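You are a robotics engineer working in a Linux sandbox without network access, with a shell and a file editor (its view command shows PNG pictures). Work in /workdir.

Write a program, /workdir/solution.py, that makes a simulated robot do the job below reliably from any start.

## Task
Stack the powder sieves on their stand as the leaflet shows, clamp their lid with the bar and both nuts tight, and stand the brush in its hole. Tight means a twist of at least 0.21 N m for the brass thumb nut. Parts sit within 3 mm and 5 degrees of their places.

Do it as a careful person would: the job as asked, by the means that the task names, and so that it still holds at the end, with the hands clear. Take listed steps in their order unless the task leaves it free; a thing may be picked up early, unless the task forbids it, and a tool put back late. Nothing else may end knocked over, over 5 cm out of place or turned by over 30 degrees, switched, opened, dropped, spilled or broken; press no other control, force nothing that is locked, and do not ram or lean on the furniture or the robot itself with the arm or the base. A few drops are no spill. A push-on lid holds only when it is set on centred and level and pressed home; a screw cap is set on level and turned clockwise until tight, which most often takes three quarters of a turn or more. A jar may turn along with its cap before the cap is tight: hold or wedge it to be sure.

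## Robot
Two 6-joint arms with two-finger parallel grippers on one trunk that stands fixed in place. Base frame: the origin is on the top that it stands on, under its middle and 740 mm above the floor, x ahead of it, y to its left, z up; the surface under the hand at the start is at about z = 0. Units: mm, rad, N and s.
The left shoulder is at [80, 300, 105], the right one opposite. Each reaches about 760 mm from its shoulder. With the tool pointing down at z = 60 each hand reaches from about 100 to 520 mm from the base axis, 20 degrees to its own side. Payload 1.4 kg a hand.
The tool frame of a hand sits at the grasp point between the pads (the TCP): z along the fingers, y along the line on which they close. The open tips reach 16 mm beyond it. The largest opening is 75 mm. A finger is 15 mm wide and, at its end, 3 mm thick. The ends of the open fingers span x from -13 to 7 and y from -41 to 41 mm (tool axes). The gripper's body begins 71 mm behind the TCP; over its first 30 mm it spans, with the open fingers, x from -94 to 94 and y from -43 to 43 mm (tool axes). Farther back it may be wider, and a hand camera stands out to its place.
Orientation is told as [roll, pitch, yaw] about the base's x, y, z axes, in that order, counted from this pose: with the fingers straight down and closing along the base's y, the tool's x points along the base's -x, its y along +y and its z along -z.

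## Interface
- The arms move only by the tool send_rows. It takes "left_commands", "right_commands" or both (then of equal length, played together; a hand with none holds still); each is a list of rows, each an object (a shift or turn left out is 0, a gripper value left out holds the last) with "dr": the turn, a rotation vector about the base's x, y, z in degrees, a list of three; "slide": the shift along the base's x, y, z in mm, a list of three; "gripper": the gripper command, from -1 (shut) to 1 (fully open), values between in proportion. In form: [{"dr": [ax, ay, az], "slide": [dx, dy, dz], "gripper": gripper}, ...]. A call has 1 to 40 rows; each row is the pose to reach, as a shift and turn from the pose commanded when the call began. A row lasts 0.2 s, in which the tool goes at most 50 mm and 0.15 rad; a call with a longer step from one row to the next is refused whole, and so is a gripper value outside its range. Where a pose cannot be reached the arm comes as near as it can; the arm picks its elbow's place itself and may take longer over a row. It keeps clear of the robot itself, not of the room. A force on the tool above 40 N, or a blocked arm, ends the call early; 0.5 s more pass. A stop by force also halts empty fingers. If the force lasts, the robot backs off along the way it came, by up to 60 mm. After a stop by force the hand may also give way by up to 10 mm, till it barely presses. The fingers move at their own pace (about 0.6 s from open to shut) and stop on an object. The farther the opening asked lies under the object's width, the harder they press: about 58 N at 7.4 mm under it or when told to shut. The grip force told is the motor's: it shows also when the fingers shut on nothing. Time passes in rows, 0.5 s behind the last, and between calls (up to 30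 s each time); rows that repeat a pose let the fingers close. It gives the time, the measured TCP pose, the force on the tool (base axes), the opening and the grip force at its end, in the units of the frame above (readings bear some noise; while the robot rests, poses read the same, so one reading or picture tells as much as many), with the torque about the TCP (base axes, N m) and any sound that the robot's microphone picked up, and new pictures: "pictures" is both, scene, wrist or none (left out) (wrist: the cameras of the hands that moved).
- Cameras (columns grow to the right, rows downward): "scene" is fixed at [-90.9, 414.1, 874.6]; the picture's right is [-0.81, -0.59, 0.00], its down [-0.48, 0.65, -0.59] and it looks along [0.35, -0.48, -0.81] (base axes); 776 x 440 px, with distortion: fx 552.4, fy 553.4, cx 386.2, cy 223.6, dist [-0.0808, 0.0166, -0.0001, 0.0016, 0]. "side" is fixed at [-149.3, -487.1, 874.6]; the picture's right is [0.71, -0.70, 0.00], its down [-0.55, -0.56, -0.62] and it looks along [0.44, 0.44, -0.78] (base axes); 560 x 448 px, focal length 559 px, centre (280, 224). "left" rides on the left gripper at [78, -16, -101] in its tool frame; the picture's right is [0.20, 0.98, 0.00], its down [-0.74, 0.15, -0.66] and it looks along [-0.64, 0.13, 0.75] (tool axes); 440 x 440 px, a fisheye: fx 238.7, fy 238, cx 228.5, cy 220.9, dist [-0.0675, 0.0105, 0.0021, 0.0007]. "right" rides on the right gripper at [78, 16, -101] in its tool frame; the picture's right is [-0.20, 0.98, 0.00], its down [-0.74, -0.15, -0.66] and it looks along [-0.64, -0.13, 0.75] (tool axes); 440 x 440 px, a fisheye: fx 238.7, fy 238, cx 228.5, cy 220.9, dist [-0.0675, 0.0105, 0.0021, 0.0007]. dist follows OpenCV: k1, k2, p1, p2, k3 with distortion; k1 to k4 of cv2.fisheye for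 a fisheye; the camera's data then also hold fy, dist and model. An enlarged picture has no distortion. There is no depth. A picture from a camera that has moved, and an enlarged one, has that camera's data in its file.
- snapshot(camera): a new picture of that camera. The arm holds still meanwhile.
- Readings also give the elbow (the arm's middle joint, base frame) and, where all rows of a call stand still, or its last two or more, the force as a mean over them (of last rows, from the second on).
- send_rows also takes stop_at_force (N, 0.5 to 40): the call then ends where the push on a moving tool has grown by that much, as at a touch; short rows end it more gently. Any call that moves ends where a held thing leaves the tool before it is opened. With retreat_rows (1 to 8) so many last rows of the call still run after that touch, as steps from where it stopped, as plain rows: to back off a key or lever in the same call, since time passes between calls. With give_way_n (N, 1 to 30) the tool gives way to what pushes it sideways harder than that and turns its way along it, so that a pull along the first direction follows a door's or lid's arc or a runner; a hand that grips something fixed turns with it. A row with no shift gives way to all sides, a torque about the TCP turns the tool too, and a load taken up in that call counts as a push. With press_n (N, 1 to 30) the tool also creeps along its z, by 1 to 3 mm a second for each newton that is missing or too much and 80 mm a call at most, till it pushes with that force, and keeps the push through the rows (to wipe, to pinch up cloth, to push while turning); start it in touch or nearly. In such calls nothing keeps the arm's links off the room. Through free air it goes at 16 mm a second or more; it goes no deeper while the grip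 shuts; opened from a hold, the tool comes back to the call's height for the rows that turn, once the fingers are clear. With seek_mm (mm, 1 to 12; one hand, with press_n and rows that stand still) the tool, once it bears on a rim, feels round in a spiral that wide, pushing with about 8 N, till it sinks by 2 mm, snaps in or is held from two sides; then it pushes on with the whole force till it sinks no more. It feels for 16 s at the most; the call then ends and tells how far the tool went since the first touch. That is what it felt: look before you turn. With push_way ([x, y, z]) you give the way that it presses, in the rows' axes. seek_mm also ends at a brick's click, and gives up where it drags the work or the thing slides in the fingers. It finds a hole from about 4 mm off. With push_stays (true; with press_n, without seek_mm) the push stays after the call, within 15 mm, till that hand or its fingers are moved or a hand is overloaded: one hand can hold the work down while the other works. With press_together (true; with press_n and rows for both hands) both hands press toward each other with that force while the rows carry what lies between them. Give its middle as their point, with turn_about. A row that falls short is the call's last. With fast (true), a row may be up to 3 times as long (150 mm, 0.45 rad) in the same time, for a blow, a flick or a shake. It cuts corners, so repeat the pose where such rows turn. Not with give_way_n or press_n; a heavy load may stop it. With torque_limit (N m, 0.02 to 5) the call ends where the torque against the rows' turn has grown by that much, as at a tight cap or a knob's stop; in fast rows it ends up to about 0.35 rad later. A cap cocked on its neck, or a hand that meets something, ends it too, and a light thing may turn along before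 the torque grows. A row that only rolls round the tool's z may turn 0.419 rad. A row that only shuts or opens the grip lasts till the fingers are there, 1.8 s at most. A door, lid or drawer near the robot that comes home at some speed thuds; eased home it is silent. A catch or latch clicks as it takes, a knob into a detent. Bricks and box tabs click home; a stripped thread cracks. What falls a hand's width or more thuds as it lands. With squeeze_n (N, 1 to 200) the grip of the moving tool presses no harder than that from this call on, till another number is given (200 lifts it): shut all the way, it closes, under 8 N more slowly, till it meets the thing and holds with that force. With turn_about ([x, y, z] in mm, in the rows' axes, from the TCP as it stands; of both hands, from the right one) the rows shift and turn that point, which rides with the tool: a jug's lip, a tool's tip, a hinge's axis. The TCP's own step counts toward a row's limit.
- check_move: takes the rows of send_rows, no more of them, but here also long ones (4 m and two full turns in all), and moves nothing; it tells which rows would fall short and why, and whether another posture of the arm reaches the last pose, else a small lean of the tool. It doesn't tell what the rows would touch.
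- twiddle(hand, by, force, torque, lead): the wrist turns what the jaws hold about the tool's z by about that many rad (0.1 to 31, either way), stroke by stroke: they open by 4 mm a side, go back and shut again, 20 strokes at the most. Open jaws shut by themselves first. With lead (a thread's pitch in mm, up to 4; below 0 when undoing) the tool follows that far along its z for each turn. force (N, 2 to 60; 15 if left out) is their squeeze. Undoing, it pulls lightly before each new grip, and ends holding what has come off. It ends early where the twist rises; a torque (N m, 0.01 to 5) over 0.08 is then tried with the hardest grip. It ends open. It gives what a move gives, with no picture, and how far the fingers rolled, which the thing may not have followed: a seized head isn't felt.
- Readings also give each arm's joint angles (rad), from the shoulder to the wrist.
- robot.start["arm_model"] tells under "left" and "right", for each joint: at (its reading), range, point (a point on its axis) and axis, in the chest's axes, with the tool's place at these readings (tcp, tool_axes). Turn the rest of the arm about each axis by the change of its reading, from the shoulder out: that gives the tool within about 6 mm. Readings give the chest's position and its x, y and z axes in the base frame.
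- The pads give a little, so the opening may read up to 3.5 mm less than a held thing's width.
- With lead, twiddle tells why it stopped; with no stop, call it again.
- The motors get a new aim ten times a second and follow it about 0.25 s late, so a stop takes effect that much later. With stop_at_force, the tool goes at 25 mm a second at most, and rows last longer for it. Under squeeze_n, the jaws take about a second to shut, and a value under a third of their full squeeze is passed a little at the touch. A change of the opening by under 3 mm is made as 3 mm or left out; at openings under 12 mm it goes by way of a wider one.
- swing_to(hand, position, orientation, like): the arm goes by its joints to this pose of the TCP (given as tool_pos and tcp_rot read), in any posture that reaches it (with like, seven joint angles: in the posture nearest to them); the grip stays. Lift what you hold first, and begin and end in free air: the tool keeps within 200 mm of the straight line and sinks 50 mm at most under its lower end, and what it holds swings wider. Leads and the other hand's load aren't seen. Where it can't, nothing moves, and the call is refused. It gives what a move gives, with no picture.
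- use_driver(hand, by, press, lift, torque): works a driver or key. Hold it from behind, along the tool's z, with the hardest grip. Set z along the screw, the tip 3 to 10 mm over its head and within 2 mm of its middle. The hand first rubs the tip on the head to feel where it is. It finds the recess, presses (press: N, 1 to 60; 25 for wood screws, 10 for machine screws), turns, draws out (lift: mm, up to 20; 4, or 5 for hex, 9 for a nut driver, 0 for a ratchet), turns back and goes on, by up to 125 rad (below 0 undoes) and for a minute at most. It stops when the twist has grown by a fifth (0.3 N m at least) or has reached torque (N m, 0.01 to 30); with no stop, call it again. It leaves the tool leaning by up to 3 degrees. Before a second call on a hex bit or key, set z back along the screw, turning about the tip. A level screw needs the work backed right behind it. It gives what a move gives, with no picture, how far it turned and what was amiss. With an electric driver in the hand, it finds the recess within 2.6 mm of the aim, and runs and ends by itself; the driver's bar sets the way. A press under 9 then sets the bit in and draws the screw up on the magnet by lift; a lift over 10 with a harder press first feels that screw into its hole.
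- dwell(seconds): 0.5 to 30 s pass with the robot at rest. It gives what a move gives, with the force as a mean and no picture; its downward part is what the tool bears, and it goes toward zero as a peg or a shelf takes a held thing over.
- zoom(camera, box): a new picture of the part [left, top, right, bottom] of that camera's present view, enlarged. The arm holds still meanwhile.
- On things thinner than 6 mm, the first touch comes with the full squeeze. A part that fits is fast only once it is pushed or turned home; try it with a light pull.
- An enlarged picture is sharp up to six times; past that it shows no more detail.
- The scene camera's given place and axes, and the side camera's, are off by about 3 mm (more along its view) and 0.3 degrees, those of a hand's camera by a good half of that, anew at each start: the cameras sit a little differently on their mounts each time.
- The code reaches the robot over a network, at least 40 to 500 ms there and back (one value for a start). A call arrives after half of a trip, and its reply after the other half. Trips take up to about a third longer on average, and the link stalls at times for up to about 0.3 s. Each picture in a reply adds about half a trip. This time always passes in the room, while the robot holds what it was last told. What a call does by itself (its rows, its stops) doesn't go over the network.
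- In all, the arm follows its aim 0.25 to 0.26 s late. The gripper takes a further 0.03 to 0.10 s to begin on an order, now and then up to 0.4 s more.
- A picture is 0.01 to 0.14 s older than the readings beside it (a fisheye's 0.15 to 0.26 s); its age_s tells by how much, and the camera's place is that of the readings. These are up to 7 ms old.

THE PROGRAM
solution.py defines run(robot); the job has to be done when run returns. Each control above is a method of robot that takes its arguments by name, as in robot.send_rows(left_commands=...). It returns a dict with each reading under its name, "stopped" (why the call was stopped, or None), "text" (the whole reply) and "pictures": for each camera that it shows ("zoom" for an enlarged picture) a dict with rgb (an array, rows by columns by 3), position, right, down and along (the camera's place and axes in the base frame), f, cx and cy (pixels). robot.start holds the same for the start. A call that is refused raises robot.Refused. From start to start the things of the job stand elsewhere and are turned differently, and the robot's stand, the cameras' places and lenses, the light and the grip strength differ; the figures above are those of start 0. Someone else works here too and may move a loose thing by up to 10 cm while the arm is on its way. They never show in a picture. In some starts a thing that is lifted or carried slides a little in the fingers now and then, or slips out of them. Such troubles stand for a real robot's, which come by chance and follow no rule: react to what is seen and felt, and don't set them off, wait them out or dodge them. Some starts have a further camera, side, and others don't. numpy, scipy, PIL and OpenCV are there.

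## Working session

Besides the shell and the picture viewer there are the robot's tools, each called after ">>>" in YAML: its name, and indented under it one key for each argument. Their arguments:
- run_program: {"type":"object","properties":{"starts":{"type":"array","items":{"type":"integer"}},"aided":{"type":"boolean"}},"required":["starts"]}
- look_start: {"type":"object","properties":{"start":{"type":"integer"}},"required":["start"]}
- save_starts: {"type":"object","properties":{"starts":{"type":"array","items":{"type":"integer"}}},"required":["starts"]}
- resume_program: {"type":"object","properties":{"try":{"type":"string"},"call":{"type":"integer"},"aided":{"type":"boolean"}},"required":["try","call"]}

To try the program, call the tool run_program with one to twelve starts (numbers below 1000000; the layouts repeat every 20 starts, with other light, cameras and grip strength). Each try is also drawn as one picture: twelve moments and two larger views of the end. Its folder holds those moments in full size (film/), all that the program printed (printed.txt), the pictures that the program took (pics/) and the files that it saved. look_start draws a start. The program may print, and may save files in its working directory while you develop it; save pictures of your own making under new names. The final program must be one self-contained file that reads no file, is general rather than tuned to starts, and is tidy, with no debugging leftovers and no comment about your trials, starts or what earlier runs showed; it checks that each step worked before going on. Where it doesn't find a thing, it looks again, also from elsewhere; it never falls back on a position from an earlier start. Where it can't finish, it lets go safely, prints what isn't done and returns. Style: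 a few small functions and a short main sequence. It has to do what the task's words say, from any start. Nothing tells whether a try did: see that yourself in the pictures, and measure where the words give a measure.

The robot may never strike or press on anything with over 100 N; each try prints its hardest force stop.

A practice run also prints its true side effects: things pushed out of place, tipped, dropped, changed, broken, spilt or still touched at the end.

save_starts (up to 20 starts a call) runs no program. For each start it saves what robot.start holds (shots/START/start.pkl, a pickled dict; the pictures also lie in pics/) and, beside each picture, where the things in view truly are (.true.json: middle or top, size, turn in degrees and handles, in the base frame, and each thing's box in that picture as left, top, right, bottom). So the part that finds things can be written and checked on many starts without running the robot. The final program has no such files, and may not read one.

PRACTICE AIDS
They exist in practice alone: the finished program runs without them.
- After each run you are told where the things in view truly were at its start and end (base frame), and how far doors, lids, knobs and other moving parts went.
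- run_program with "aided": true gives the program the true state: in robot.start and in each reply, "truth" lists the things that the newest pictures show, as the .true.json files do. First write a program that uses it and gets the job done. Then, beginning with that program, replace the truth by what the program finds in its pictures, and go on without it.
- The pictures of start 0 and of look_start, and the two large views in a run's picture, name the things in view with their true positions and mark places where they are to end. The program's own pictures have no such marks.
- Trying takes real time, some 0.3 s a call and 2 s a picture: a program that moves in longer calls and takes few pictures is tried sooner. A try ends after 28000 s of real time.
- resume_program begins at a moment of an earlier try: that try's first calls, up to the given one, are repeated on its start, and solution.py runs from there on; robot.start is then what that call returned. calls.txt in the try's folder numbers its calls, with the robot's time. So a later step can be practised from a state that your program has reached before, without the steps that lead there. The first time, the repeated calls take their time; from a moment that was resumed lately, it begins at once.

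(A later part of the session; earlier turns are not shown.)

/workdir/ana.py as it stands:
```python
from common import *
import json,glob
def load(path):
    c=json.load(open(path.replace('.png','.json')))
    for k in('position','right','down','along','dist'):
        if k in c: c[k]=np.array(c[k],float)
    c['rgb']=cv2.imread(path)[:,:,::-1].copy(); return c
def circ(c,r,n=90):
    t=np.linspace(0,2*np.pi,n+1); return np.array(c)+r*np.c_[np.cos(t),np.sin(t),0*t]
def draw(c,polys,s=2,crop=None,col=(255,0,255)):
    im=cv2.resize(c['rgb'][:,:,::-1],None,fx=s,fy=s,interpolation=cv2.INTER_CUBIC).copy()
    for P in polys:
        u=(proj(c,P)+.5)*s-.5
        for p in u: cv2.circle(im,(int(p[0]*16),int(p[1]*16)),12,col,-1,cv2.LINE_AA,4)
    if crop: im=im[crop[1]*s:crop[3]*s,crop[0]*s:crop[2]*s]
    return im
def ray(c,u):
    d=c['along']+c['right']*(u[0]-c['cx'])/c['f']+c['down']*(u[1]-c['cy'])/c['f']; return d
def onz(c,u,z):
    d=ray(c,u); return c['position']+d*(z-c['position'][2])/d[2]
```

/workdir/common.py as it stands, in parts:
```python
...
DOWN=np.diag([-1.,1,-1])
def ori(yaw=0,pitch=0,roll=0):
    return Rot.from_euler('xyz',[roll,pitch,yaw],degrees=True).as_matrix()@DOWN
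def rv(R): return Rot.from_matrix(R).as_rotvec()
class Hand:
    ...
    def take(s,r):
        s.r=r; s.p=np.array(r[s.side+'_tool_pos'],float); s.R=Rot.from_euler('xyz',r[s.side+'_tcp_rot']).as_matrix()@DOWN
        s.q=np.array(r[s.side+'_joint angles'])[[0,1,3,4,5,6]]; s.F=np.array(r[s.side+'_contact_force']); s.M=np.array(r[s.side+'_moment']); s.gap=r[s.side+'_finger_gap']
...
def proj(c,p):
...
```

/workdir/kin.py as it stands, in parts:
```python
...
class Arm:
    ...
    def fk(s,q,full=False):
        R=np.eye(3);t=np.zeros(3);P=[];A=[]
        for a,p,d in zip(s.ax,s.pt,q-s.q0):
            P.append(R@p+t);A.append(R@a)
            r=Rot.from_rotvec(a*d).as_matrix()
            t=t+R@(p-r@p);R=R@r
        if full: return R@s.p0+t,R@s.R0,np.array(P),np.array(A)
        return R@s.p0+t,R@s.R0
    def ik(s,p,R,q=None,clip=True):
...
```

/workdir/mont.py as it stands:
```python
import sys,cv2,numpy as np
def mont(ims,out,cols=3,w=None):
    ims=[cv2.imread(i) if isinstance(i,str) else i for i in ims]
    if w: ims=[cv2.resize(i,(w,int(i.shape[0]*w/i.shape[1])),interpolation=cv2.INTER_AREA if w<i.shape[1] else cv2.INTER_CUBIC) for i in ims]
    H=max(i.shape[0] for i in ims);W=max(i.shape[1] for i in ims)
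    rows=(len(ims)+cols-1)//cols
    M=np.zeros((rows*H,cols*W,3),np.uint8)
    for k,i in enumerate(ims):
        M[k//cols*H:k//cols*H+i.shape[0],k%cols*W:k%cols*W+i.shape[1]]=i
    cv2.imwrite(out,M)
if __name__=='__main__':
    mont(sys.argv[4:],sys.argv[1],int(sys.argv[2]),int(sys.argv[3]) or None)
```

View /workdir/v/a.png

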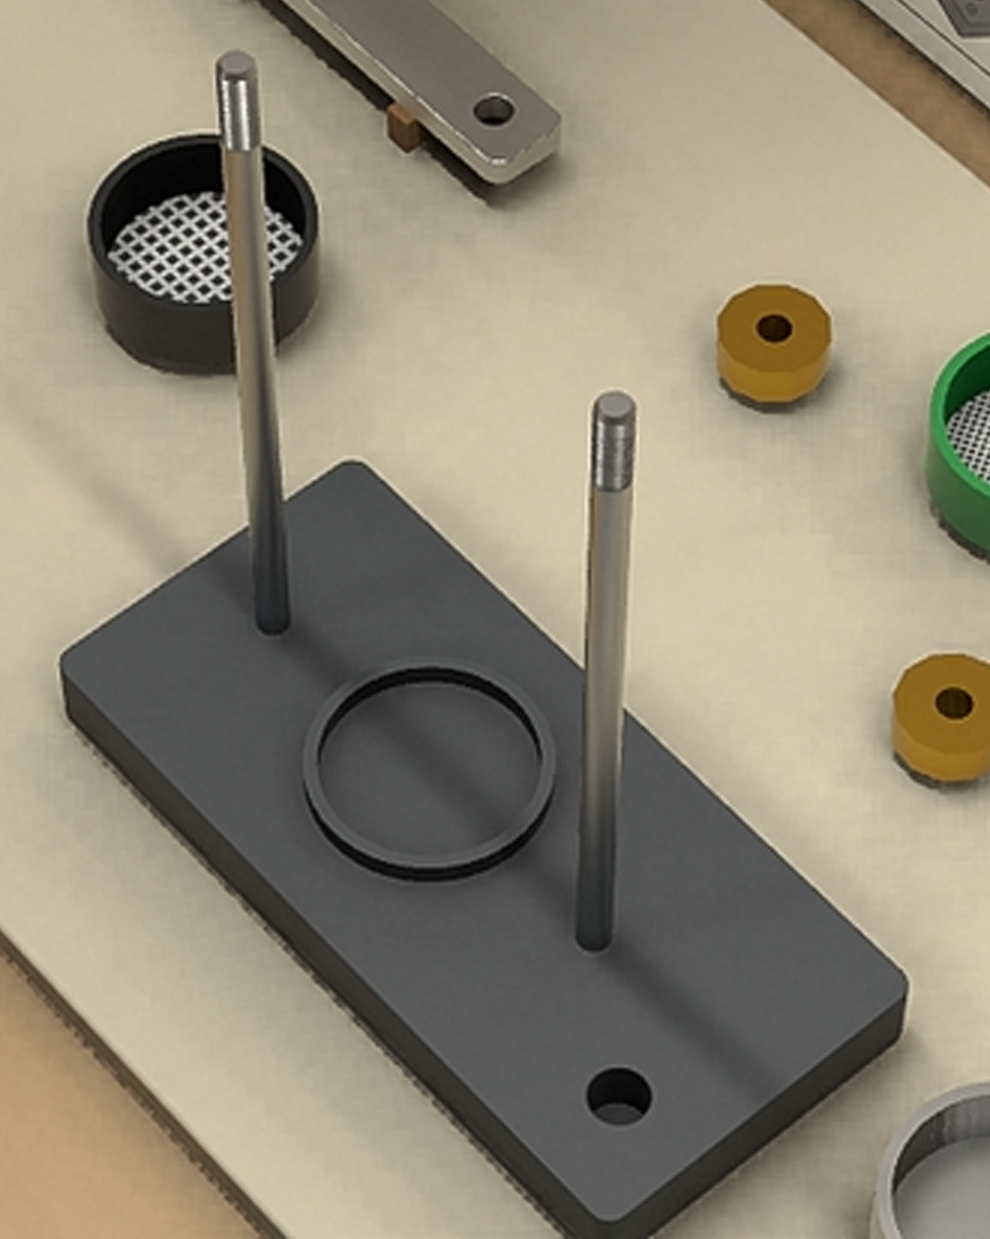

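```bash
cd /workdir; python3 -c "
from ana import *
c=load('runs/002_start8/pics/008_zoom.png')
def U(x,y): return np.array([(x+.5)/3-.5+230,(y+.5)/3-.5+30])
def height(u0,u1,z0):
    p=onz(c,u0,z0); best=min(np.arange(-50,300,.1),key=lambda z:np.linalg.norm(proj(c,[p[0],p[1],z])-u1)); return p,best
print('plate thick',height(U(67,715),U(61,665),12),height(U(903,1035),U(908,988),12))
for z in (28,30):
  print(z,[onz(c,U(*u),z) for u in [(272,620),(594,936),(619,1096),(352,452),(50,662),(918,985),(609,1230)]])
  print(height(U(272,620),U(236,66),z),height(U(594,936),U(615,406),z),height(U(594,936),U(611,480),z))
print([onz(c,U(*u),32) for u in [(429,766),(304,766),(554,766),(318,766),(541,766),(494,109),(473,109),(515,109)]])
print([onz(c,U(*u),28) for u in [(587,1096),(652,1096),(575,936),(612,936),(773,327),(756,327),(791,327),(717,327),(831,327)]])
"

```

```text
plate thick (array([231.79, 148.36,  12.  ]), np.float64(32.30000000000118)) (array([319.76, -37.23,  12.  ]), np.float64(32.20000000000117))
28 [array([277.81, 129.45,  28.  ]), array([278.29,  18.65,  28.  ]), array([256.13, -14.51,  28.  ]), array([322.45, 154.64,  28.  ]), array([232.05, 153.14,  28.  ]), array([323.53, -36.09,  28.  ]), array([233.43, -36.92,  28.  ])]
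(array([277.81, 129.45,  28.  ]), np.float64(216.00000000000375)) (array([278.29,  18.65,  28.  ]), np.float64(216.90000000000379)) (array([278.29,  18.65,  28.  ]), np.float64(194.20000000000346))
30 [array([276.98, 128.33,  30.  ]), array([277.46,  17.79,  30.  ]), array([255.36, -15.29,  30.  ]), array([321.52, 153.45,  30.  ]), array([231.33, 151.96,  30.  ]), array([322.59, -36.82,  30.  ]), array([232.71, -37.65,  30.  ])]
(array([276.98, 128.33,  30.  ]), np.float64(217.60000000000377)) (array([277.46,  17.79,  30.  ]), np.float64(218.40000000000384)) (array([277.46,  17.79,  30.  ]), np.float64(195.80000000000348))
[array([277.77,  73.74,  32.  ]), array([256.59,  91.79,  32.  ]), array([298.96,  55.69,  32.  ]), array([258.96,  89.77,  32.  ]), array([296.76,  57.57,  32.  ]), array([415.14, 211.29,  32.  ]), array([411.18, 214.66,  32.  ]), array([419.09, 207.92,  32.  ])]
[array([250.94, -10.09,  28.  ]), array([261.48, -19.07,  28.  ]), array([275.13,  21.34,  28.  ]), array([281.28,  16.11,  28.  ]), array([423.23, 118.07,  28.  ]), array([420.13, 120.71,  28.  ]), array([426.52, 115.27,  28.  ]), array([413.01, 126.78,  28.  ]), array([433.82, 109.05,  28.  ])]
```

```bash
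cd /workdir; cat > vis.py <<'E'
import numpy as np, cv2
from scipy.spatial.transform import Rotation
UP=np.array([0.,0,1])
def pose(p=(0,0,0),R=np.eye(3)):
    T=np.eye(4); T[:3,:3]=R; T[:3,3]=p; return T
def rot(v): return Rotation.from_rotvec(v).as_matrix()
def rotvec(R): return Rotation.from_matrix(R).as_rotvec()
def apply(T,P): return np.asarray(P,float)@T[:3,:3].T+T[:3,3]
inv=np.linalg.inv
def unit(v): return v/np.maximum(np.linalg.norm(v,axis=-1,keepdims=True),1e-9)

class View:
    def __init__(s,pic):
        s.pic=pic; s.rgb=pic['rgb']; s.eye=np.array(pic['position'],float)
        s.axes=Rotation.from_matrix([pic['right'],pic['down'],pic['along']]).as_matrix()
        s.f=pic['f']; s.h,s.w=s.rgb.shape[:2]
        s.img=cv2.GaussianBlur(np.log(s.rgb.astype(np.float32)+25),(0,0),.8)
    def project(s,P):
        d=(np.asarray(P,float)-s.eye)@s.axes.T; x,y,z=d[...,0],d[...,1],d[...,2]; k=s.pic.get('dist')
        if s.pic.get('model')=='fisheye':
            r=np.maximum(np.hypot(x,y),1e-9); t=np.minimum(np.arctan2(r,z),1.6)
            g=t*np.polyval([k[3],k[2],k[1],k[0],1],t*t)/r; x,y=x*g,y*g
        else:
            z=np.maximum(z,1e-3); x,y=x/z,y/z
            if k is not None:
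                r=np.minimum(x*x+y*y,2); g=1+k[0]*r+k[1]*r*r
                x,y=x*g+2*k[2]*x*y+k[3]*(r+2*x*x),y*g+k[2]*(r+2*y*y)+2*k[3]*x*y
        return np.stack([s.pic['cx']+s.f*x,s.pic['cy']+s.pic.get('fy',s.f)*y],-1)-.5
    def inside(s,u,m=3):
        return (u[...,0]>m)&(u[...,0]<s.w-1-m)&(u[...,1]>m)&(u[...,1]<s.h-1-m)
    def sample(s,u,img=None):
        u=u.astype(np.float32)
        return cv2.remap(s.img if img is None else img,u[...,0],u[...,1],cv2.INTER_LINEAR,borderMode=cv2.BORDER_REPLICATE)

def ring(x,y,r,z,step):
    a=np.linspace(0,2*np.pi,max(16,int(2*np.pi*r/step)),endpoint=False)
    return np.c_[x+r*np.cos(a),y+r*np.sin(a),z+0*a],np.c_[-np.sin(a),np.cos(a),0*a]
def line(a,b,step):
    a,b=np.array(a,float),np.array(b,float); n=max(2,int(np.linalg.norm(b-a)/step))
    return a+(b-a)*((np.arange(n)+.5)/n)[:,None],np.tile(unit(b-a),(n,1))
class Shape:
    def __init__(s,rounds=(),bores=(),slabs=(),step=2.):
        s.rounds,s.bores,s.slabs,s.step=rounds,bores,slabs,step
    def edges(s,eye):
        E=[]
        for x,y,r,z0,z1 in s.rounds:
            E+=[ring(x,y,r,z,s.step) for z in (z0,z1)]
            a=np.arctan2(eye[1]-y,eye[0]-x); d=np.hypot(eye[0]-x,eye[1]-y)
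            if d>r*1.5:
                for b in a+np.arccos(r/d)*np.array([-1,1]):
                    c=x+r*np.cos(b),y+r*np.sin(b); E.append(line((*c,z0),(*c,z1),s.step))
        for x,y,r,z0,z1 in s.bores: E.append(ring(x,y,r,z1,s.step))
        for x,y,a,b,c,z0,z1 in s.slabs:
            for z in (z0,z1):
                for k in(-1,1):
                    E+=[line((x-a+c,y+k*b,z),(x+a-c,y+k*b,z),s.step),line((x+k*a,y-b+c,z),(x+k*a,y+b-c,z),s.step)]
        ids=np.concatenate([np.full(len(e[0]),i) for i,e in enumerate(E)])
        P,D=map(np.vstack,zip(*E)); k=~s.hides(P,eye)
        s.ids=ids[k]
        return P[k],D[k]
    def hides(s,P,eye,e=.25):
        d=eye-P; d[np.abs(d)<1e-6]=1e-6; hid=np.zeros(len(P),bool)
        def span(i,lo,hi): return np.sort([(lo+e-P[:,i])/d[:,i],(hi-e-P[:,i])/d[:,i]],0)
        def hit(*S):
            S=np.array(S); return np.maximum(S[:,0].max(0),0)<np.minimum(S[:,1].min(0),1)
        for x,y,r,z0,z1 in s.rounds:
            o=P[:,:2]-(x,y); a=(d[:,:2]**2).sum(1); b=(o*d[:,:2]).sum(1)/a
            h=np.sqrt(np.maximum(b*b-((o*o).sum(1)-(r-e)**2)/a,0))
            hid|=hit((-b-h,-b+h),span(2,z0,z1))
        for x,y,a,b,c,z0,z1 in s.slabs: hid|=hit(span(0,x-a,x+a),span(1,y-b,y+b),span(2,z0,z1))
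        return hid

def outline(v,shape,T):
    P,D=shape.edges(apply(inv(T),v.eye)); P=apply(T,P); D=D@T[:3,:3].T
    u=v.project(P); t=unit(v.project(P+.2*D)-u); k=v.inside(u)
    shape.ids=shape.ids[k]
    return P[k],u[k],t[k][:,::-1]*(1,-1)
def find_edges(v,u,n,reach):
    s=np.arange(-reach-2,reach+3); t=n[:,::-1]*(1,-1)
    line=u[:,None]+s[:,None]*n[:,None]
    a,b=v.sample(line+t[:,None]*1.5),v.sample(line-t[:,None]*1.5); m=(a+b+v.sample(line))/3
    g=np.linalg.norm(m[:,2:]-m[:,:-2],axis=2)/2
    across=np.linalg.norm(a-b,axis=2)[:,2:-2]/3
    l,c,r=g[:,:-2],g[:,1:-1],g[:,2:]
    peak=(c>=l)&(c>r)&(c>.008)&(across<.5*c)
    off=s[2:-2]+.5*(l-r)/np.minimum(l-2*c+r,-1e-9)*peak
    return off,np.where(peak,c/(c+.02),0)
def fit(v,shape,T,reaches=(12,8,5,3,2),slack=(30,.3),dbg=False):
    T0=T.copy(); W=np.repeat([1/slack[0],1/slack[1]],3)
    for reach in reaches:
        P,u,n=outline(v,shape,T)
        if len(P)<10: return T,0
        off,st=find_edges(v,u,n,reach)
        c=T[:3,3].copy(); G=np.stack([((v.project(P+.1*a)-u)*n).sum(1)*10 for a in np.eye(3)],1)
        J=np.c_[G,np.cross(P-c,G)]; x=np.zeros(6); x0=np.r_[c-T0[:3,3],rotvec(T[:3,:3]@T0[:3,:3].T)]
        for sig in reach*np.array([.6,.45,.35,.3]):
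            r=off-(J@x)[:,None]; w=st*np.exp(-.5*(r/sig)**2); i=w.argmax(1); k=np.arange(len(P)); w=w[k,i]/sig**2
            x=np.linalg.solve((J.T*w)@J+np.diag(W*W),(J.T*w)@off[k,i]-W*W*x0)
        T=pose(c+x[:3],rot(x[3:])@T[:3,:3])
    r=off-(J@x)[:,None]; w=st*np.exp(-.5*r**2)
    if dbg: return T,w.max(1).mean(),(r[k,w.argmax(1)],w.max(1),np.linalg.norm(G,axis=1),shape.ids,P)
    return T,w.max(1).mean()
def show(v,items,s=2):
    im=cv2.resize(v.rgb[:,:,::-1],None,fx=s,fy=s,interpolation=cv2.INTER_CUBIC).copy()
    for shape,T in items:
        P,u,n=outline(v,shape,T)
        for p in (u+.5)*s-.5: cv2.circle(im,(int(p[0]*16),int(p[1]*16)),12,(255,0,255),-1,cv2.LINE_AA,4)
    return im
def shift_search(v,shape,T,rng=40):
    P,u,n=outline(v,shape,T)
    if len(P)<10: return T
    gx,gy=cv2.Sobel(v.img,-1,1,0)/8,cv2.Sobel(v.img,-1,0,1)/8
    Z=((gx+1j*gy)**2).sum(2); Z=Z/(np.abs(Z)+.03**2); Z=cv2.GaussianBlur(np.dstack([Z.real,Z.imag]).astype(np.float32),(0,0),2)
    Z=np.pad(Z,((rng,rng),(rng,rng),(0,0))); S=0
    for (x,y),m in zip(u.round().astype(int),(n[:,0]+1j*n[:,1])**2): S=S+Z[y:y+2*rng+1,x:x+2*rng+1]@np.float32([m.real,m.imag])
    dy,dx=np.array(np.unravel_index(S.argmax(),S.shape))-rng
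    c=P.mean(0); a=unit(c-v.eye); B=np.linalg.svd(a[None])[2][1:]
    J=np.stack([v.project(c+b)-v.project(c) for b in B],1); d=np.linalg.solve(J,[dx,dy])@B
    R=rot(np.cross(a,d)/np.linalg.norm(c-v.eye))
    return pose(v.eye-R@v.eye,R)@T
E
cat > t1.py <<'E'
from ana import *
from vis import *
from mont import mont
STAND=Shape(rounds=[(0,0,28,0,4),(0,55,4,0,190),(0,-55,4,0,190)],bores=[(0,0,25,0,4),(-22,-88,7,-18,0)],slabs=[(0,-15,45,95,5,-20,0)],step=3)
T0=pose([280,75,32])
LOG=pickle.load(open('runs/004_start8/log.pkl','rb'))
ims=[]
for r in LOG:
    v=View(list(r['pictures'].values())[0]); best=(None,0)
    for k in range(12):
        R=rot(np.random.randn(3)*.04*(k>0)); T=pose(v.eye-R@v.eye,R)@T0
        T=shift_search(v,STAND,T); T,s=fit(v,STAND,T)
        if s>best[1]: best=T,s
    T,s=best
    if T is None: continue
    E=T0@inv(T)
    if 'left_tool_pos' in r: p=np.array(r['left_tool_pos']); q=np.array(r['left_joint angles'])[[0,1,3,4,5,6]]
    print('%.2f'%s,'rot',np.degrees(rotvec(E[:3,:3])),'tcp',apply(E,p)-p,'eye',apply(E,v.eye)-v.eye,q)
    ims.append(show(v,[(STAND,T)],1))
mont(ims[1::2][:6],'v/a.png',3)
E
python3 t1.py
```

```text
0.69 rot [0.38 1.11 0.29] tcp [-1.43  2.16 -2.3 ] eye [-0.99  1.39  0.1 ] [ 0.36 -0.46  1.73  1.31  1.33 -0.3 ]
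0.73 rot [-0.05  0.77  0.32] tcp [-1.47  1.89 -5.98] eye [-1.32  1.37 -4.71] [ 0.36 -0.46  1.73  1.31  1.33 -0.3 ]
0.69 rot [0.77 1.05 0.21] tcp [-0.73  3.   -4.57] eye [-0.23  2.09 -1.78] [ 0.75 -0.34  1.58  1.29  1.55  0.02]
0.74 rot [0.67 0.8  0.26] tcp [-0.86  2.93 -6.34] eye [-0.62  2.01 -4.13] [ 0.75 -0.34  1.58  1.29  1.55  0.02]
0.71 rot [ 1.28  0.49 -0.43] tcp [-0.59  4.47 -7.32] eye [-0.13  4.94 -5.45] [ 1.21 -0.44  1.75  1.22  2.07  0.65]
0.66 rot [ 1.14  0.1  -0.05] tcp [ 0.12  4.09 -9.12] eye [ 0.19  3.81 -8.18] [ 1.21 -0.44  1.75  1.22  2.07  0.65]
0.66 rot [0.74 0.92 0.86] tcp [ 0.66  0.87 -4.11] eye [-0.37 -0.45 -1.83] [ 0.59 -0.16  1.49  1.31  1.2  -0.55]
0.68 rot [0.45 0.78 0.62] tcp [-0.68  2.19 -5.23] eye [-1.34  1.3  -3.64] [ 0.59 -0.16  1.49  1.31  1.2  -0.55]
0.67 rot [0.59 0.94 1.64] tcp [ 1.17  1.39 -2.79] eye [-1.79  0.46 -1.2 ] [ 0.41 -0.04  1.38  1.52  0.97 -1.03]
0.70 rot [0.39 0.99 0.73] tcp [-0.3   1.1  -4.56] eye [-1.28  0.63 -3.39] [ 0.41 -0.04  1.38  1.52  0.97 -1.03]
0.58 rot [1.45 0.93 0.79] tcp [-1.54  4.23 -0.58] eye [-0.37  0.98  1.1 ] [ 1.15 -0.24  1.93  1.31  1.89  0.93]
0.66 rot [0.95 0.35 0.47] tcp [ 2.14  5.43 -5.94] eye [ 2.58  3.4  -5.32] [ 1.15 -0.24  1.93  1.31  1.89  0.93]
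0.54 rot [0.9  0.31 1.  ] tcp [ 1.17  5.08 -3.81] eye [ 0.95  2.19 -2.7 ] [ 1.13 -0.15  1.87  1.32  1.78  0.41]
0.65 rot [0.97 0.02 0.56] tcp [ 2.09  5.17 -6.14] eye [ 1.74  2.88 -5.45] [ 1.13 -0.15  1.87  1.32  1.78  0.41]
0.48 rot [1.87 0.81 1.07] tcp [-0.43  6.36 -3.42] eye [ 0.13  2.08 -1.16] [ 1.19 -0.28  2.17  1.07  1.85  0.7 ]
0.56 rot [ 0.24  0.   -1.26] tcp [ 7.29 10.14 -9.86] eye [ 7.88 12.16 -9.75] [ 1.19 -0.28  2.17  1.07  1.85  0.7 ]
```

View /workdir/v/a.png

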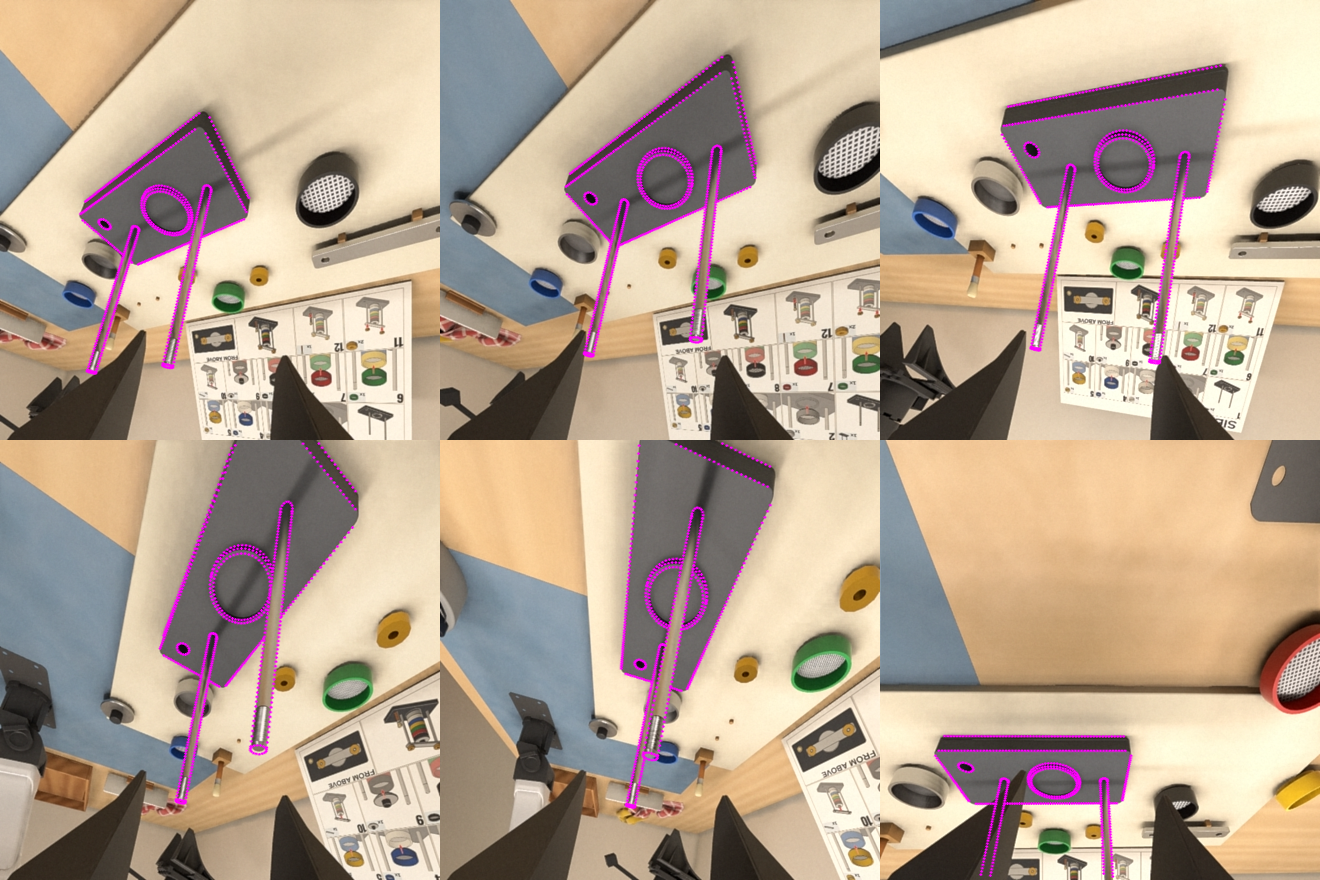

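```bash
cd /workdir; python3 -c "
from kin import *
np.set_printoptions(precision=2,suppress=True,linewidth=150)
s=pickle.load(open('shots/8/start.pkl','rb'));a=Arm(s,'left')
for r in pickle.load(open('runs/004_start8/log.pkl','rb'))[::2]:
    q=np.array(r['left_joint angles'])[[0,1,3,4,5,6]];p,R=a.fk(q)
    Rr=Rot.from_euler('xyz',r['left_tcp_rot']).as_matrix()@DOWN
    c=r['pictures']['left']
    print(p-r['left_tool_pos'],np.degrees(Rot.from_matrix(R@Rr.T).as_rotvec()),Rr.T@(c['position']-r['left_tool_pos']),Rr.T@c['along'],c['age_s'])
"
sed -n '/^class Arm/,/^def ori/p' kin.py | head -n -1 >> common.py
cat >> common.py <<'E'
def jgo(h,a,p,R,**kw):
    q1,e=a.ik(np.array(p,float),R,clip=False)
    if e>.1 or (q1<a.lim[:,0]+.04).any() or (q1>a.lim[:,1]-.04).any(): print('unreach',p,q1); return None
    q0,_=a.ik(h.cp,h.cR,h.q)
    for n in range(1,200):
        P=[a.fk(q0+(q1-q0)*k/n) for k in range(n+1)]
        if all(np.linalg.norm(b[0]-c[0])<40 and np.linalg.norm(rv(b[1]@c[1].T))<.135 for b,c in zip(P,P[1:])): break
    P=P[1:]+[P[-1]]*2
    for i in range(0,len(P),38):
        rows=[dict(slide=list(x-h.cp),dr=list(np.degrees(rv(y@h.cR.T)))) for x,y in P[i:i+38]]
        r=h.robot.send_rows(**{h.side+'_commands':rows},**kw); h.take(r); h.cp,h.cR=P[i:i+38][-1]
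    print(h.side,'cmd',h.cp,'err',h.p-h.cp,np.degrees(rv(h.R@h.cR.T)),'F',h.F,'M',h.M,'q',h.q,r['stopped'])
    return r
def handcam(h):
    c=dict(h.robot.start['pictures'][h.side]); s=h.robot.start
    R0=Rot.from_euler('xyz',s[h.side+'_tcp_rot']).as_matrix()@DOWN; M=h.R@R0.T
    c['position']=h.p+M@(c['position']-s[h.side+'_tool_pos'])
    for k in('right','down','along'): c[k]=M@c[k]
    return c
def zoom_pts(h,P,m=1.1):
    c=handcam(h); d=np.array(P,float)-c['position']; 
    u=proj(c,P); lo,hi=u.min(0),u.max(0); mid=(lo+hi)/2; s=(hi-lo).max()/2*m+8
    box=np.clip(np.r_[mid-s,mid+s],0,440).astype(int).tolist()
    try: r=h.robot.zoom(camera=h.side,box=box)
    except h.robot.Refused as e: print('refused',e); return None
    r['box']=box; r['cam']=c; r['q']=h.q; r['p']=h.p; r['R']=h.R; r['side']=h.side; r['cp']=h.cp; r['cR']=h.cR; r['F']=h.F
    return r
E
cat > exp.py <<'E'
def run(robot):
    LOG=[]; rng=np.random.default_rng(0)
    S=np.array([t['centre'] for t in robot.start['truth'] if t['name']=='sieve stand'][0]); S[2]=32; S[1]+=15
    pts=S+np.array([[x,y,0] for x in(-45,45) for y in(-110,80)]+[[0,55,190],[0,-55,190]])
    for side,sg in(('left',1),('right',-1)):
        h=Hand(robot,side); a=Arm(robot.start,side)
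        jgo(h,a,[380,300*sg,290],ori(0,-35))
        if side=='left':
            print(robot.check_move(left_commands=[dict(slide=[0,0,200])])['text'])
            print(robot.check_move(left_commands=[dict(slide=[0,0,20])]))
        n=0
        for k in range(4000):
            p=S+[rng.uniform(-120,150),sg*rng.uniform(-30,200),rng.uniform(240,290)]
            yaw=rng.uniform(-180,180); R=ori(yaw,rng.uniform(-45,30),rng.uniform(-35,35))
            cam=p+R@[78,-16*sg,-101]; al=R@[-.64,.13*sg,.75]
            d=pts-cam; d/=np.linalg.norm(d,axis=1)[:,None]
            if (d@al).min()<.68 or (d@(R@[-.74,.15*sg,-.66])).max()>.1: continue
            if min((p+R@x)[2] for x in ([78,0,-101],[-94,58,-71],[-94,-58,-71],[0,41,16],[0,-41,16]))<255: continue
            q,e=a.ik(p,R,clip=False)
            if e>.1 or (q<a.lim[:,0]+.06).any() or (q>a.lim[:,1]-.06).any(): continue
            jgo(h,a,p,R); LOG.append(zoom_pts(h,pts)); n+=1
            if n%4==0:
                r=robot.snapshot(camera=side); LOG.append(dict(LOG[-1],pictures=r['pictures']))
                LOG.append(zoom_pts(h,pts[:4]))
            if n==12: break
        jgo(h,a,[380,300*sg,290],ori(0,-35))
    pickle.dump((S,LOG),open('log.pkl','wb'))
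E
cat common.py exp.py > solution.py
```

```text
[ 0.06 -0.19  0.73] [-0.04 -0.12 -0.02] [  78.02  -16.03 -102.03] [-0.64  0.13  0.75] 0.209
[ 0.01  0.5  -0.03] [0.14 0.03 0.03] [  77.9   -15.69 -102.05] [-0.64  0.13  0.76] 0.21
[-0.05 -0.38  0.24] [0.05 0.01 0.  ] [  77.76  -15.64 -102.  ] [-0.64  0.13  0.76] 0.198
[0.46 0.04 0.61] [-0.06 -0.1   0.13] [  77.87  -16.2  -101.91] [-0.64  0.13  0.76] 0.199
[0.13 0.01 0.36] [-0.05 -0.06  0.11] [  78.04  -16.6  -101.83] [-0.64  0.13  0.75] 0.2
[ 0.31 -0.11  0.47] [-0.05 -0.05  0.11] [  77.6   -15.34 -101.66] [-0.64  0.13  0.75] 0.201
[ 0.1  -0.05  0.38] [-0.08 -0.02  0.08] [  78.32  -15.51 -101.74] [-0.64  0.13  0.75] 0.212
[-0.21 -0.02  0.43] [-0.06  0.   -0.  ] [  78.06  -15.52 -101.75] [-0.64  0.13  0.76] 0.213
```

>>> run_program:
  starts: [2,7]
  aided: true

```text
start 2: the program ran to its end; ended at 110 s after 60 calls; force stops 0; side effects: none; picture: runs/005_start2/film.png
truly, at the start (base frame, mm): steel sieve pan middle [208.0, -171.0, 25.0], turned 29.0 degrees; white powder sieve middle [155.0, 148.0, 13.0], turned 101.0 degrees; blue powder sieve middle [335.0, -288.0, 25.0], turned -66.0 degrees; yellow powder sieve middle [361.0, 337.0, 21.0], turned -82.0 degrees; green powder sieve middle [340.0, -160.0, 25.0], turned -90.0 degrees; red powder sieve middle [230.0, 269.0, 25.0], turned 81.0 degrees; black powder sieve middle [441.0, 20.0, 25.0], turned 86.0 degrees; sieve lid middle [181.0, -320.0, 20.0], turned -70.0 degrees; clamp bar middle [420.0, 220.0, 28.0], turned -90.0 degrees; sieve brush middle [420.0, -258.0, 61.0], turned -90.0 degrees; brass thumb nut middle [402.0, -124.0, 20.0], turned 89.0 degrees; brass thumb nut middle [493.0, -53.0, 20.0], turned -63.0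 degrees; cream work board middle [350.0, 10.0, 17.0], turned -90.0 degrees; sieve stand middle [280.0, 10.0, 117.0], turned -90.0 degrees; divider middle [315.0, -600.0, 34.0], turned 0.0 degrees; slotted block middle [315.0, -600.0, 10.0], turned 0.0 degrees
truly, at the end (base frame, mm): steel sieve pan middle [208.0, -171.0, 25.0], turned 29.0 degrees; white powder sieve middle [155.0, 148.0, 13.0], turned 101.0 degrees; blue powder sieve middle [335.0, -288.0, 25.0], turned -66.0 degrees; yellow powder sieve middle [361.0, 337.0, 21.0], turned -82.0 degrees; green powder sieve middle [340.0, -160.0, 25.0], turned -90.0 degrees; red powder sieve middle [230.0, 269.0, 25.0], turned 81.0 degrees; black powder sieve middle [441.0, 20.0, 25.0], turned 86.0 degrees; sieve lid middle [181.0, -320.0, 20.0], turned -70.0 degrees; clamp bar middle [420.0, 220.0, 28.0], turned -90.0 degrees; sieve brush middle [420.0, -258.0, 61.0], turned -90.0 degrees; brass thumb nut middle [402.0, -124.0, 20.0], turned 89.0 degrees; brass thumb nut middle [493.0, -53.0, 20.0], turned -63.0 degrees; sieve stand middle [280.0, 10.0, 117.0], turned -90.0 degrees; divider middle [315.0, -600.0, 34.0], turned 0.0 degrees; cream work board middle [350.0, 10.0, 17.0], turned -90.0 degrees; slotted block middle [315.0, -600.0, 10.0], turned 0.0 degrees
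 [-0.11  0.92  0.21] F [ 0.2 -0.4  2. ] M [0.02 0.07 0.03] q [ 1.28 -0.22  1.58  1.2   1.93 -1.82] None
left cmd [380. 300. 290.] err [1.  1.4 2. ] [ 0.88 -0.53 -0.29] F [-3.3 -0.3 -5.5] M [ 0.01 -0.07  0.02] q [ 0.   -0.04  1.24  1.32  1.58 -0.01] None
right cmd [ 380. -300.  290.] err [-2.6  0.9 -2.8] [ 0.67  0.91 -0.23] F [-0.7 -0.2 -2.3] M [ 0.05  0.07 -0.03] q [-0.   -0.04  1.25  1.33  1.56  0.01] None
right cmd [198.44 -78.52 289.36] err [-0.84  1.42 -0.36] [ 0.62  0.75 -0.13] F [-0.1  2.9  3. ] M [ 0.05  0.06 -0.03] q [ 1.5  -0.3   1.63  1.44  2.1  -1.48] None
right cmd [238.2   24.01 299.34] err [-0.2  -1.41 -1.44] [-0.82 -0.18  0.35] F [-2.4 -2.9 -3.9] M [-0.07 -0.07  0.04] q [0.98 0.   1.25 1.35 1.65 1.78] None
right cmd [ 211.49 -125.01  284.41] err [ 1.21  0.81 -0.41] [ 0.22 -0.5  -0.76] F [0.9 2.3 3.3] M [ 0.04 -0.06 -0.04] q [ 0.85 -0.28  1.44  1.45  1.55 -0.06] None
right cmd [245.29 -84.34 321.97] err [ 2.61 -0.06  0.13] [-0.51 -0.83  0.11] F [ 1.  -0.3  0.2] M [-0.04 -0.11  0.  ] q [ 0.56 -0.18  1.32  1.46  1.32  1.23] None
right cmd [ 278.88 -160.33  289.48] err [-3.08 -0.67 -1.58] [ 0.1   0.92 -0.27] F [2.  1.1 3.8] M [0.   0.11 0.01] q [ 0.62 -0.33  1.51  1.35  1.45 -0.9 ] None
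right cmd [182.26 -89.52 299.06] err [-1.66  1.22  2.94] [0.22 0.05 0.59] F [ 0.  -2.2 -4.1] M [ 0.06 -0.02  0.06] q [ 1.12 -0.28  1.38  1.46  1.83  0.69] None
right cmd [171.41 -21.99 292.52] err [-0.91 -1.61 -0.52] [-0.55 -0.47  0.16] F [-0.5  0.6  2.5] M [-0.09 -0.01  0.02] q [ 1.   -0.17  1.41  1.41  1.49  1.37] None
right cmd [ 177.01 -152.61  290.28] err [ 2.49 -0.99  0.12] [-0.2  -0.1  -0.79] F [-0.2  1.4  0.4] M [ 0.   -0.05 -0.05] q [ 0.42 -0.54  1.66  1.41  1.03 -0.03] None
right cmd [334.7   -8.54 289.92] err [-2.9   1.54 -0.12] [0.06 0.24 0.63] F [-3.6 -2.6 -4. ] M [0.   0.07 0.05] q [0.6  0.17 1.14 1.37 1.29 1.71] None
right cmd [295.06 -32.23 300.86] err [-1.76 -0.47 -2.36] [-1.05 -0.07  0.22] F [2.3 1.9 3.5] M [-0.12  0.01 -0.02] q [ 0.59 -0.15  1.53  1.17  1.24  1.89] None
right cmd [ 208.75 -103.07  315.93] err [-0.05  2.67  0.67] [ 0.59  0.51 -0.09] F [ 1.1 -0.2 -0.1] M [0.08 0.03 0.04] q [ 1.04 -0.43  1.53  1.45  1.48 -1.87] None
right cmd [ 209.35 -163.99  293.  ] err [-1.85  5.19  1.4 ] [ 0.52 -0.14  0.74] F [1.2 0.1 1.2] M [ 0.04 -0.02  0.07] q [ 1.05 -0.59  1.69  1.44  1.65 -1.55] None
right cmd [ 380. -300.  290.] err [-1.2  0.3  0.3] [-0.66  0.16  0.46] F [-3.8  0.2 -4.2] M [-0.06  0.06  0.05] q [ 0.01 -0.04  1.24  1.33  1.58 -0.01] None

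start 7: the program ran to its end; ended at 107 s after 48 calls; force stops 0; side effects: none; picture: runs/005_start7/film.png
truly, at the start (base frame, mm): steel sieve pan middle [294.0, -338.0, 25.0], turned 0.0 degrees; white powder sieve middle [154.0, 149.0, 13.0], turned -31.0 degrees; blue powder sieve middle [440.0, -421.0, 20.0], turned 112.0 degrees; yellow powder sieve middle [336.0, 210.0, 25.0], turned 139.0 degrees; green powder sieve middle [340.0, -260.0, 25.0], turned -90.0 degrees; red powder sieve middle [244.0, 109.0, 25.0], turned 15.0 degrees; black powder sieve middle [426.0, -7.0, 25.0], turned -33.0 degrees; sieve lid middle [163.0, -299.0, 16.0], turned -50.0 degrees; clamp bar middle [420.0, 120.0, 28.0], turned -90.0 degrees; sieve brush middle [420.0, -358.0, 61.0], turned -90.0 degrees; brass thumb nut middle [468.0, -119.0, 20.0], turned -83.0 degrees; brass thumb nut middle [362.0, -178.0, 20.0], turned -109.0 degrees; cream work board middle [350.0, -90.0, 17.0], turned -90.0 degrees; sieve stand middle [280.0, -90.0, 117.0], turned -90.0 degrees; leaflet middle [634.0, -93.0, 133.0], turned -90.0 degrees; folded grey t-shirt middle [397.0, 683.0, 31.0], turned 1.0 degrees
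truly, at the end (base frame, mm): steel sieve pan middle [294.0, -338.0, 25.0], turned 0.0 degrees; white powder sieve middle [154.0, 149.0, 13.0], turned -31.0 degrees; blue powder sieve middle [440.0, -421.0, 20.0], turned 112.0 degrees; yellow powder sieve middle [336.0, 210.0, 25.0], turned 139.0 degrees; green powder sieve middle [340.0, -260.0, 25.0], turned -90.0 degrees; red powder sieve middle [244.0, 109.0, 25.0], turned 15.0 degrees; black powder sieve middle [426.0, -7.0, 25.0], turned -33.0 degrees; sieve lid middle [163.0, -299.0, 16.0], turned -50.0 degrees; clamp bar middle [420.0, 120.0, 28.0], turned -90.0 degrees; sieve brush middle [420.0, -358.0, 61.0], turned -90.0 degrees; brass thumb nut middle [468.0, -119.0, 20.0], turned -83.0 degrees; brass thumb nut middle [362.0, -178.0, 20.0], turned -109.0 degrees; sieve stand middle [280.0, -90.0, 117.0], turned -90.0 degrees; cream work board middle [350.0, -90.0, 17.0], turned -90.0 degrees; leaflet middle [634.0, -93.0, 133.0], turned -90.0 degrees
.11] [0.08 0.82 0.32] F [ 0.2 -1.2  2.4] M [0.01 0.11 0.01] q [ 1.14 -0.19  1.4   1.32  1.77 -0.35] None
left cmd [161.39  62.02 290.25] err [ 2.81 -0.22 -0.55] [-0.04 -1.07 -0.41] F [ 0.  -0.8  2.8] M [ 0.05 -0.1   0.01] q [ 0.7  -0.33  1.64  1.43  1.1   1.56] None
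left cmd [175.01  26.54 286.1 ] err [-1.91  1.36 -1.3 ] [0.08 0.63 0.34] F [-0.3  3.5 -4.5] M [-0.04  0.09 -0.01] q [ 1.26 -0.04  1.23  1.44  1.7  -0.06] None
left cmd [168.66  -8.62 321.78] err [ 0.14  2.32 -3.08] [ 0.88 -0.08 -0.16] F [-1.6  0.9 -3.3] M [ 0.08 -0.03  0.  ] q [ 1.11 -0.04  1.17  1.43  1.58  1.15] None
left cmd [204.93  36.7  292.67] err [-1.73  1.1  -2.37] [0.11 0.73 0.06] F [ 1.5 -1.   0.1] M [0.04 0.04 0.04] q [ 1.48 -0.25  1.62  1.31  2.06 -1.62] None
left cmd [253.98   9.14 284.2 ] err [ 1.12 -0.14  0.6 ] [-0.58 -0.57  0.89] F [-1.9  3.  -3.8] M [-0.05 -0.03  0.02] q [ 1.19  0.02  1.28  1.44  1.75 -1.75] None
left cmd [229.88  54.1  314.17] err [ 0.42  1.9  -1.17] [ 0.93 -0.13 -0.24] F [ 0.  -1.4  2.3] M [ 0.1  -0.02 -0.04] q [ 1.15 -0.1   1.24  1.41  1.74 -0.67] None
left cmd [310.48  17.68 317.58] err [2.02 0.22 0.32] [-0.44 -0.28  0.88] F [-2.4  2.8 -4.8] M [-0.05 -0.07  0.08] q [ 0.87  0.1   1.05  1.45  1.37 -1.73] None
left cmd [380. 300. 290.] err [-2.2 -1.  -1.9] [-0.09  0.68 -0.58] F [ 2.2 -0.7  1.3] M [ 0.03  0.09 -0.06] q [ 0.   -0.04  1.25  1.33  1.57 -0.01] None
right cmd [ 380. -300.  290.] err [-3.4  0.1 -2. ] [ 0.1   1.02 -0.22] F [-0.8  0.3 -3.7] M [ 0.    0.08 -0.04] q [ 0.   -0.04  1.24  1.34  1.57  0.  ] None
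right cmd [ 368.96 -122.16  302.6 ] err [-0.76 -2.04 -2.3 ] [-0.99  0.27  0.26] F [3.4 0.4 3.4] M [-0.07  0.05  0.01] q [ 0.3  -0.08  1.39  1.31  1.35  1.96] None
right cmd [ 274.75 -117.    295.36] err [1.85 1.   2.14] [ 0.94 -0.1  -0.15] F [1.7 1.9 2.1] M [ 0.05 -0.05 -0.02] q [ 0.52 -0.35  1.58  1.34  1.51  1.89] None
right cmd [238.21 -75.99 299.35] err [2.69 0.09 1.05] [ 0.42 -0.41 -0.5 ] F [-1.8 -0.9 -4.1] M [ 0.03 -0.05 -0.05] q [ 0.69 -0.27  1.48  1.37  1.5   1.55] None
right cmd [288.36 -80.59 292.35] err [-0.76  0.89 -0.75] [ 0.67  0.33 -0.12] F [2.  0.4 0.7] M [ 0.07  0.   -0.01] q [ 1.05 -0.13  1.42  1.41  1.85 -1.66] None
right cmd [ 326.01 -121.82  293.88] err [-0.01 -1.18 -1.38] [-0.51 -0.1   0.5 ] F [-0.2  0.9  0.6] M [-0.07  0.02  0.03] q [ 0.4  -0.14  1.4   1.41  1.47  1.78] None
right cmd [ 380. -300.  290.] err [-2.   1.8 -0.4] [ 0.52  0.68 -0.04] F [-1.4  0.6  0.1] M [0.04 0.07 0.  ] q [ 0.   -0.03  1.24  1.34  1.57  0.01] None
```

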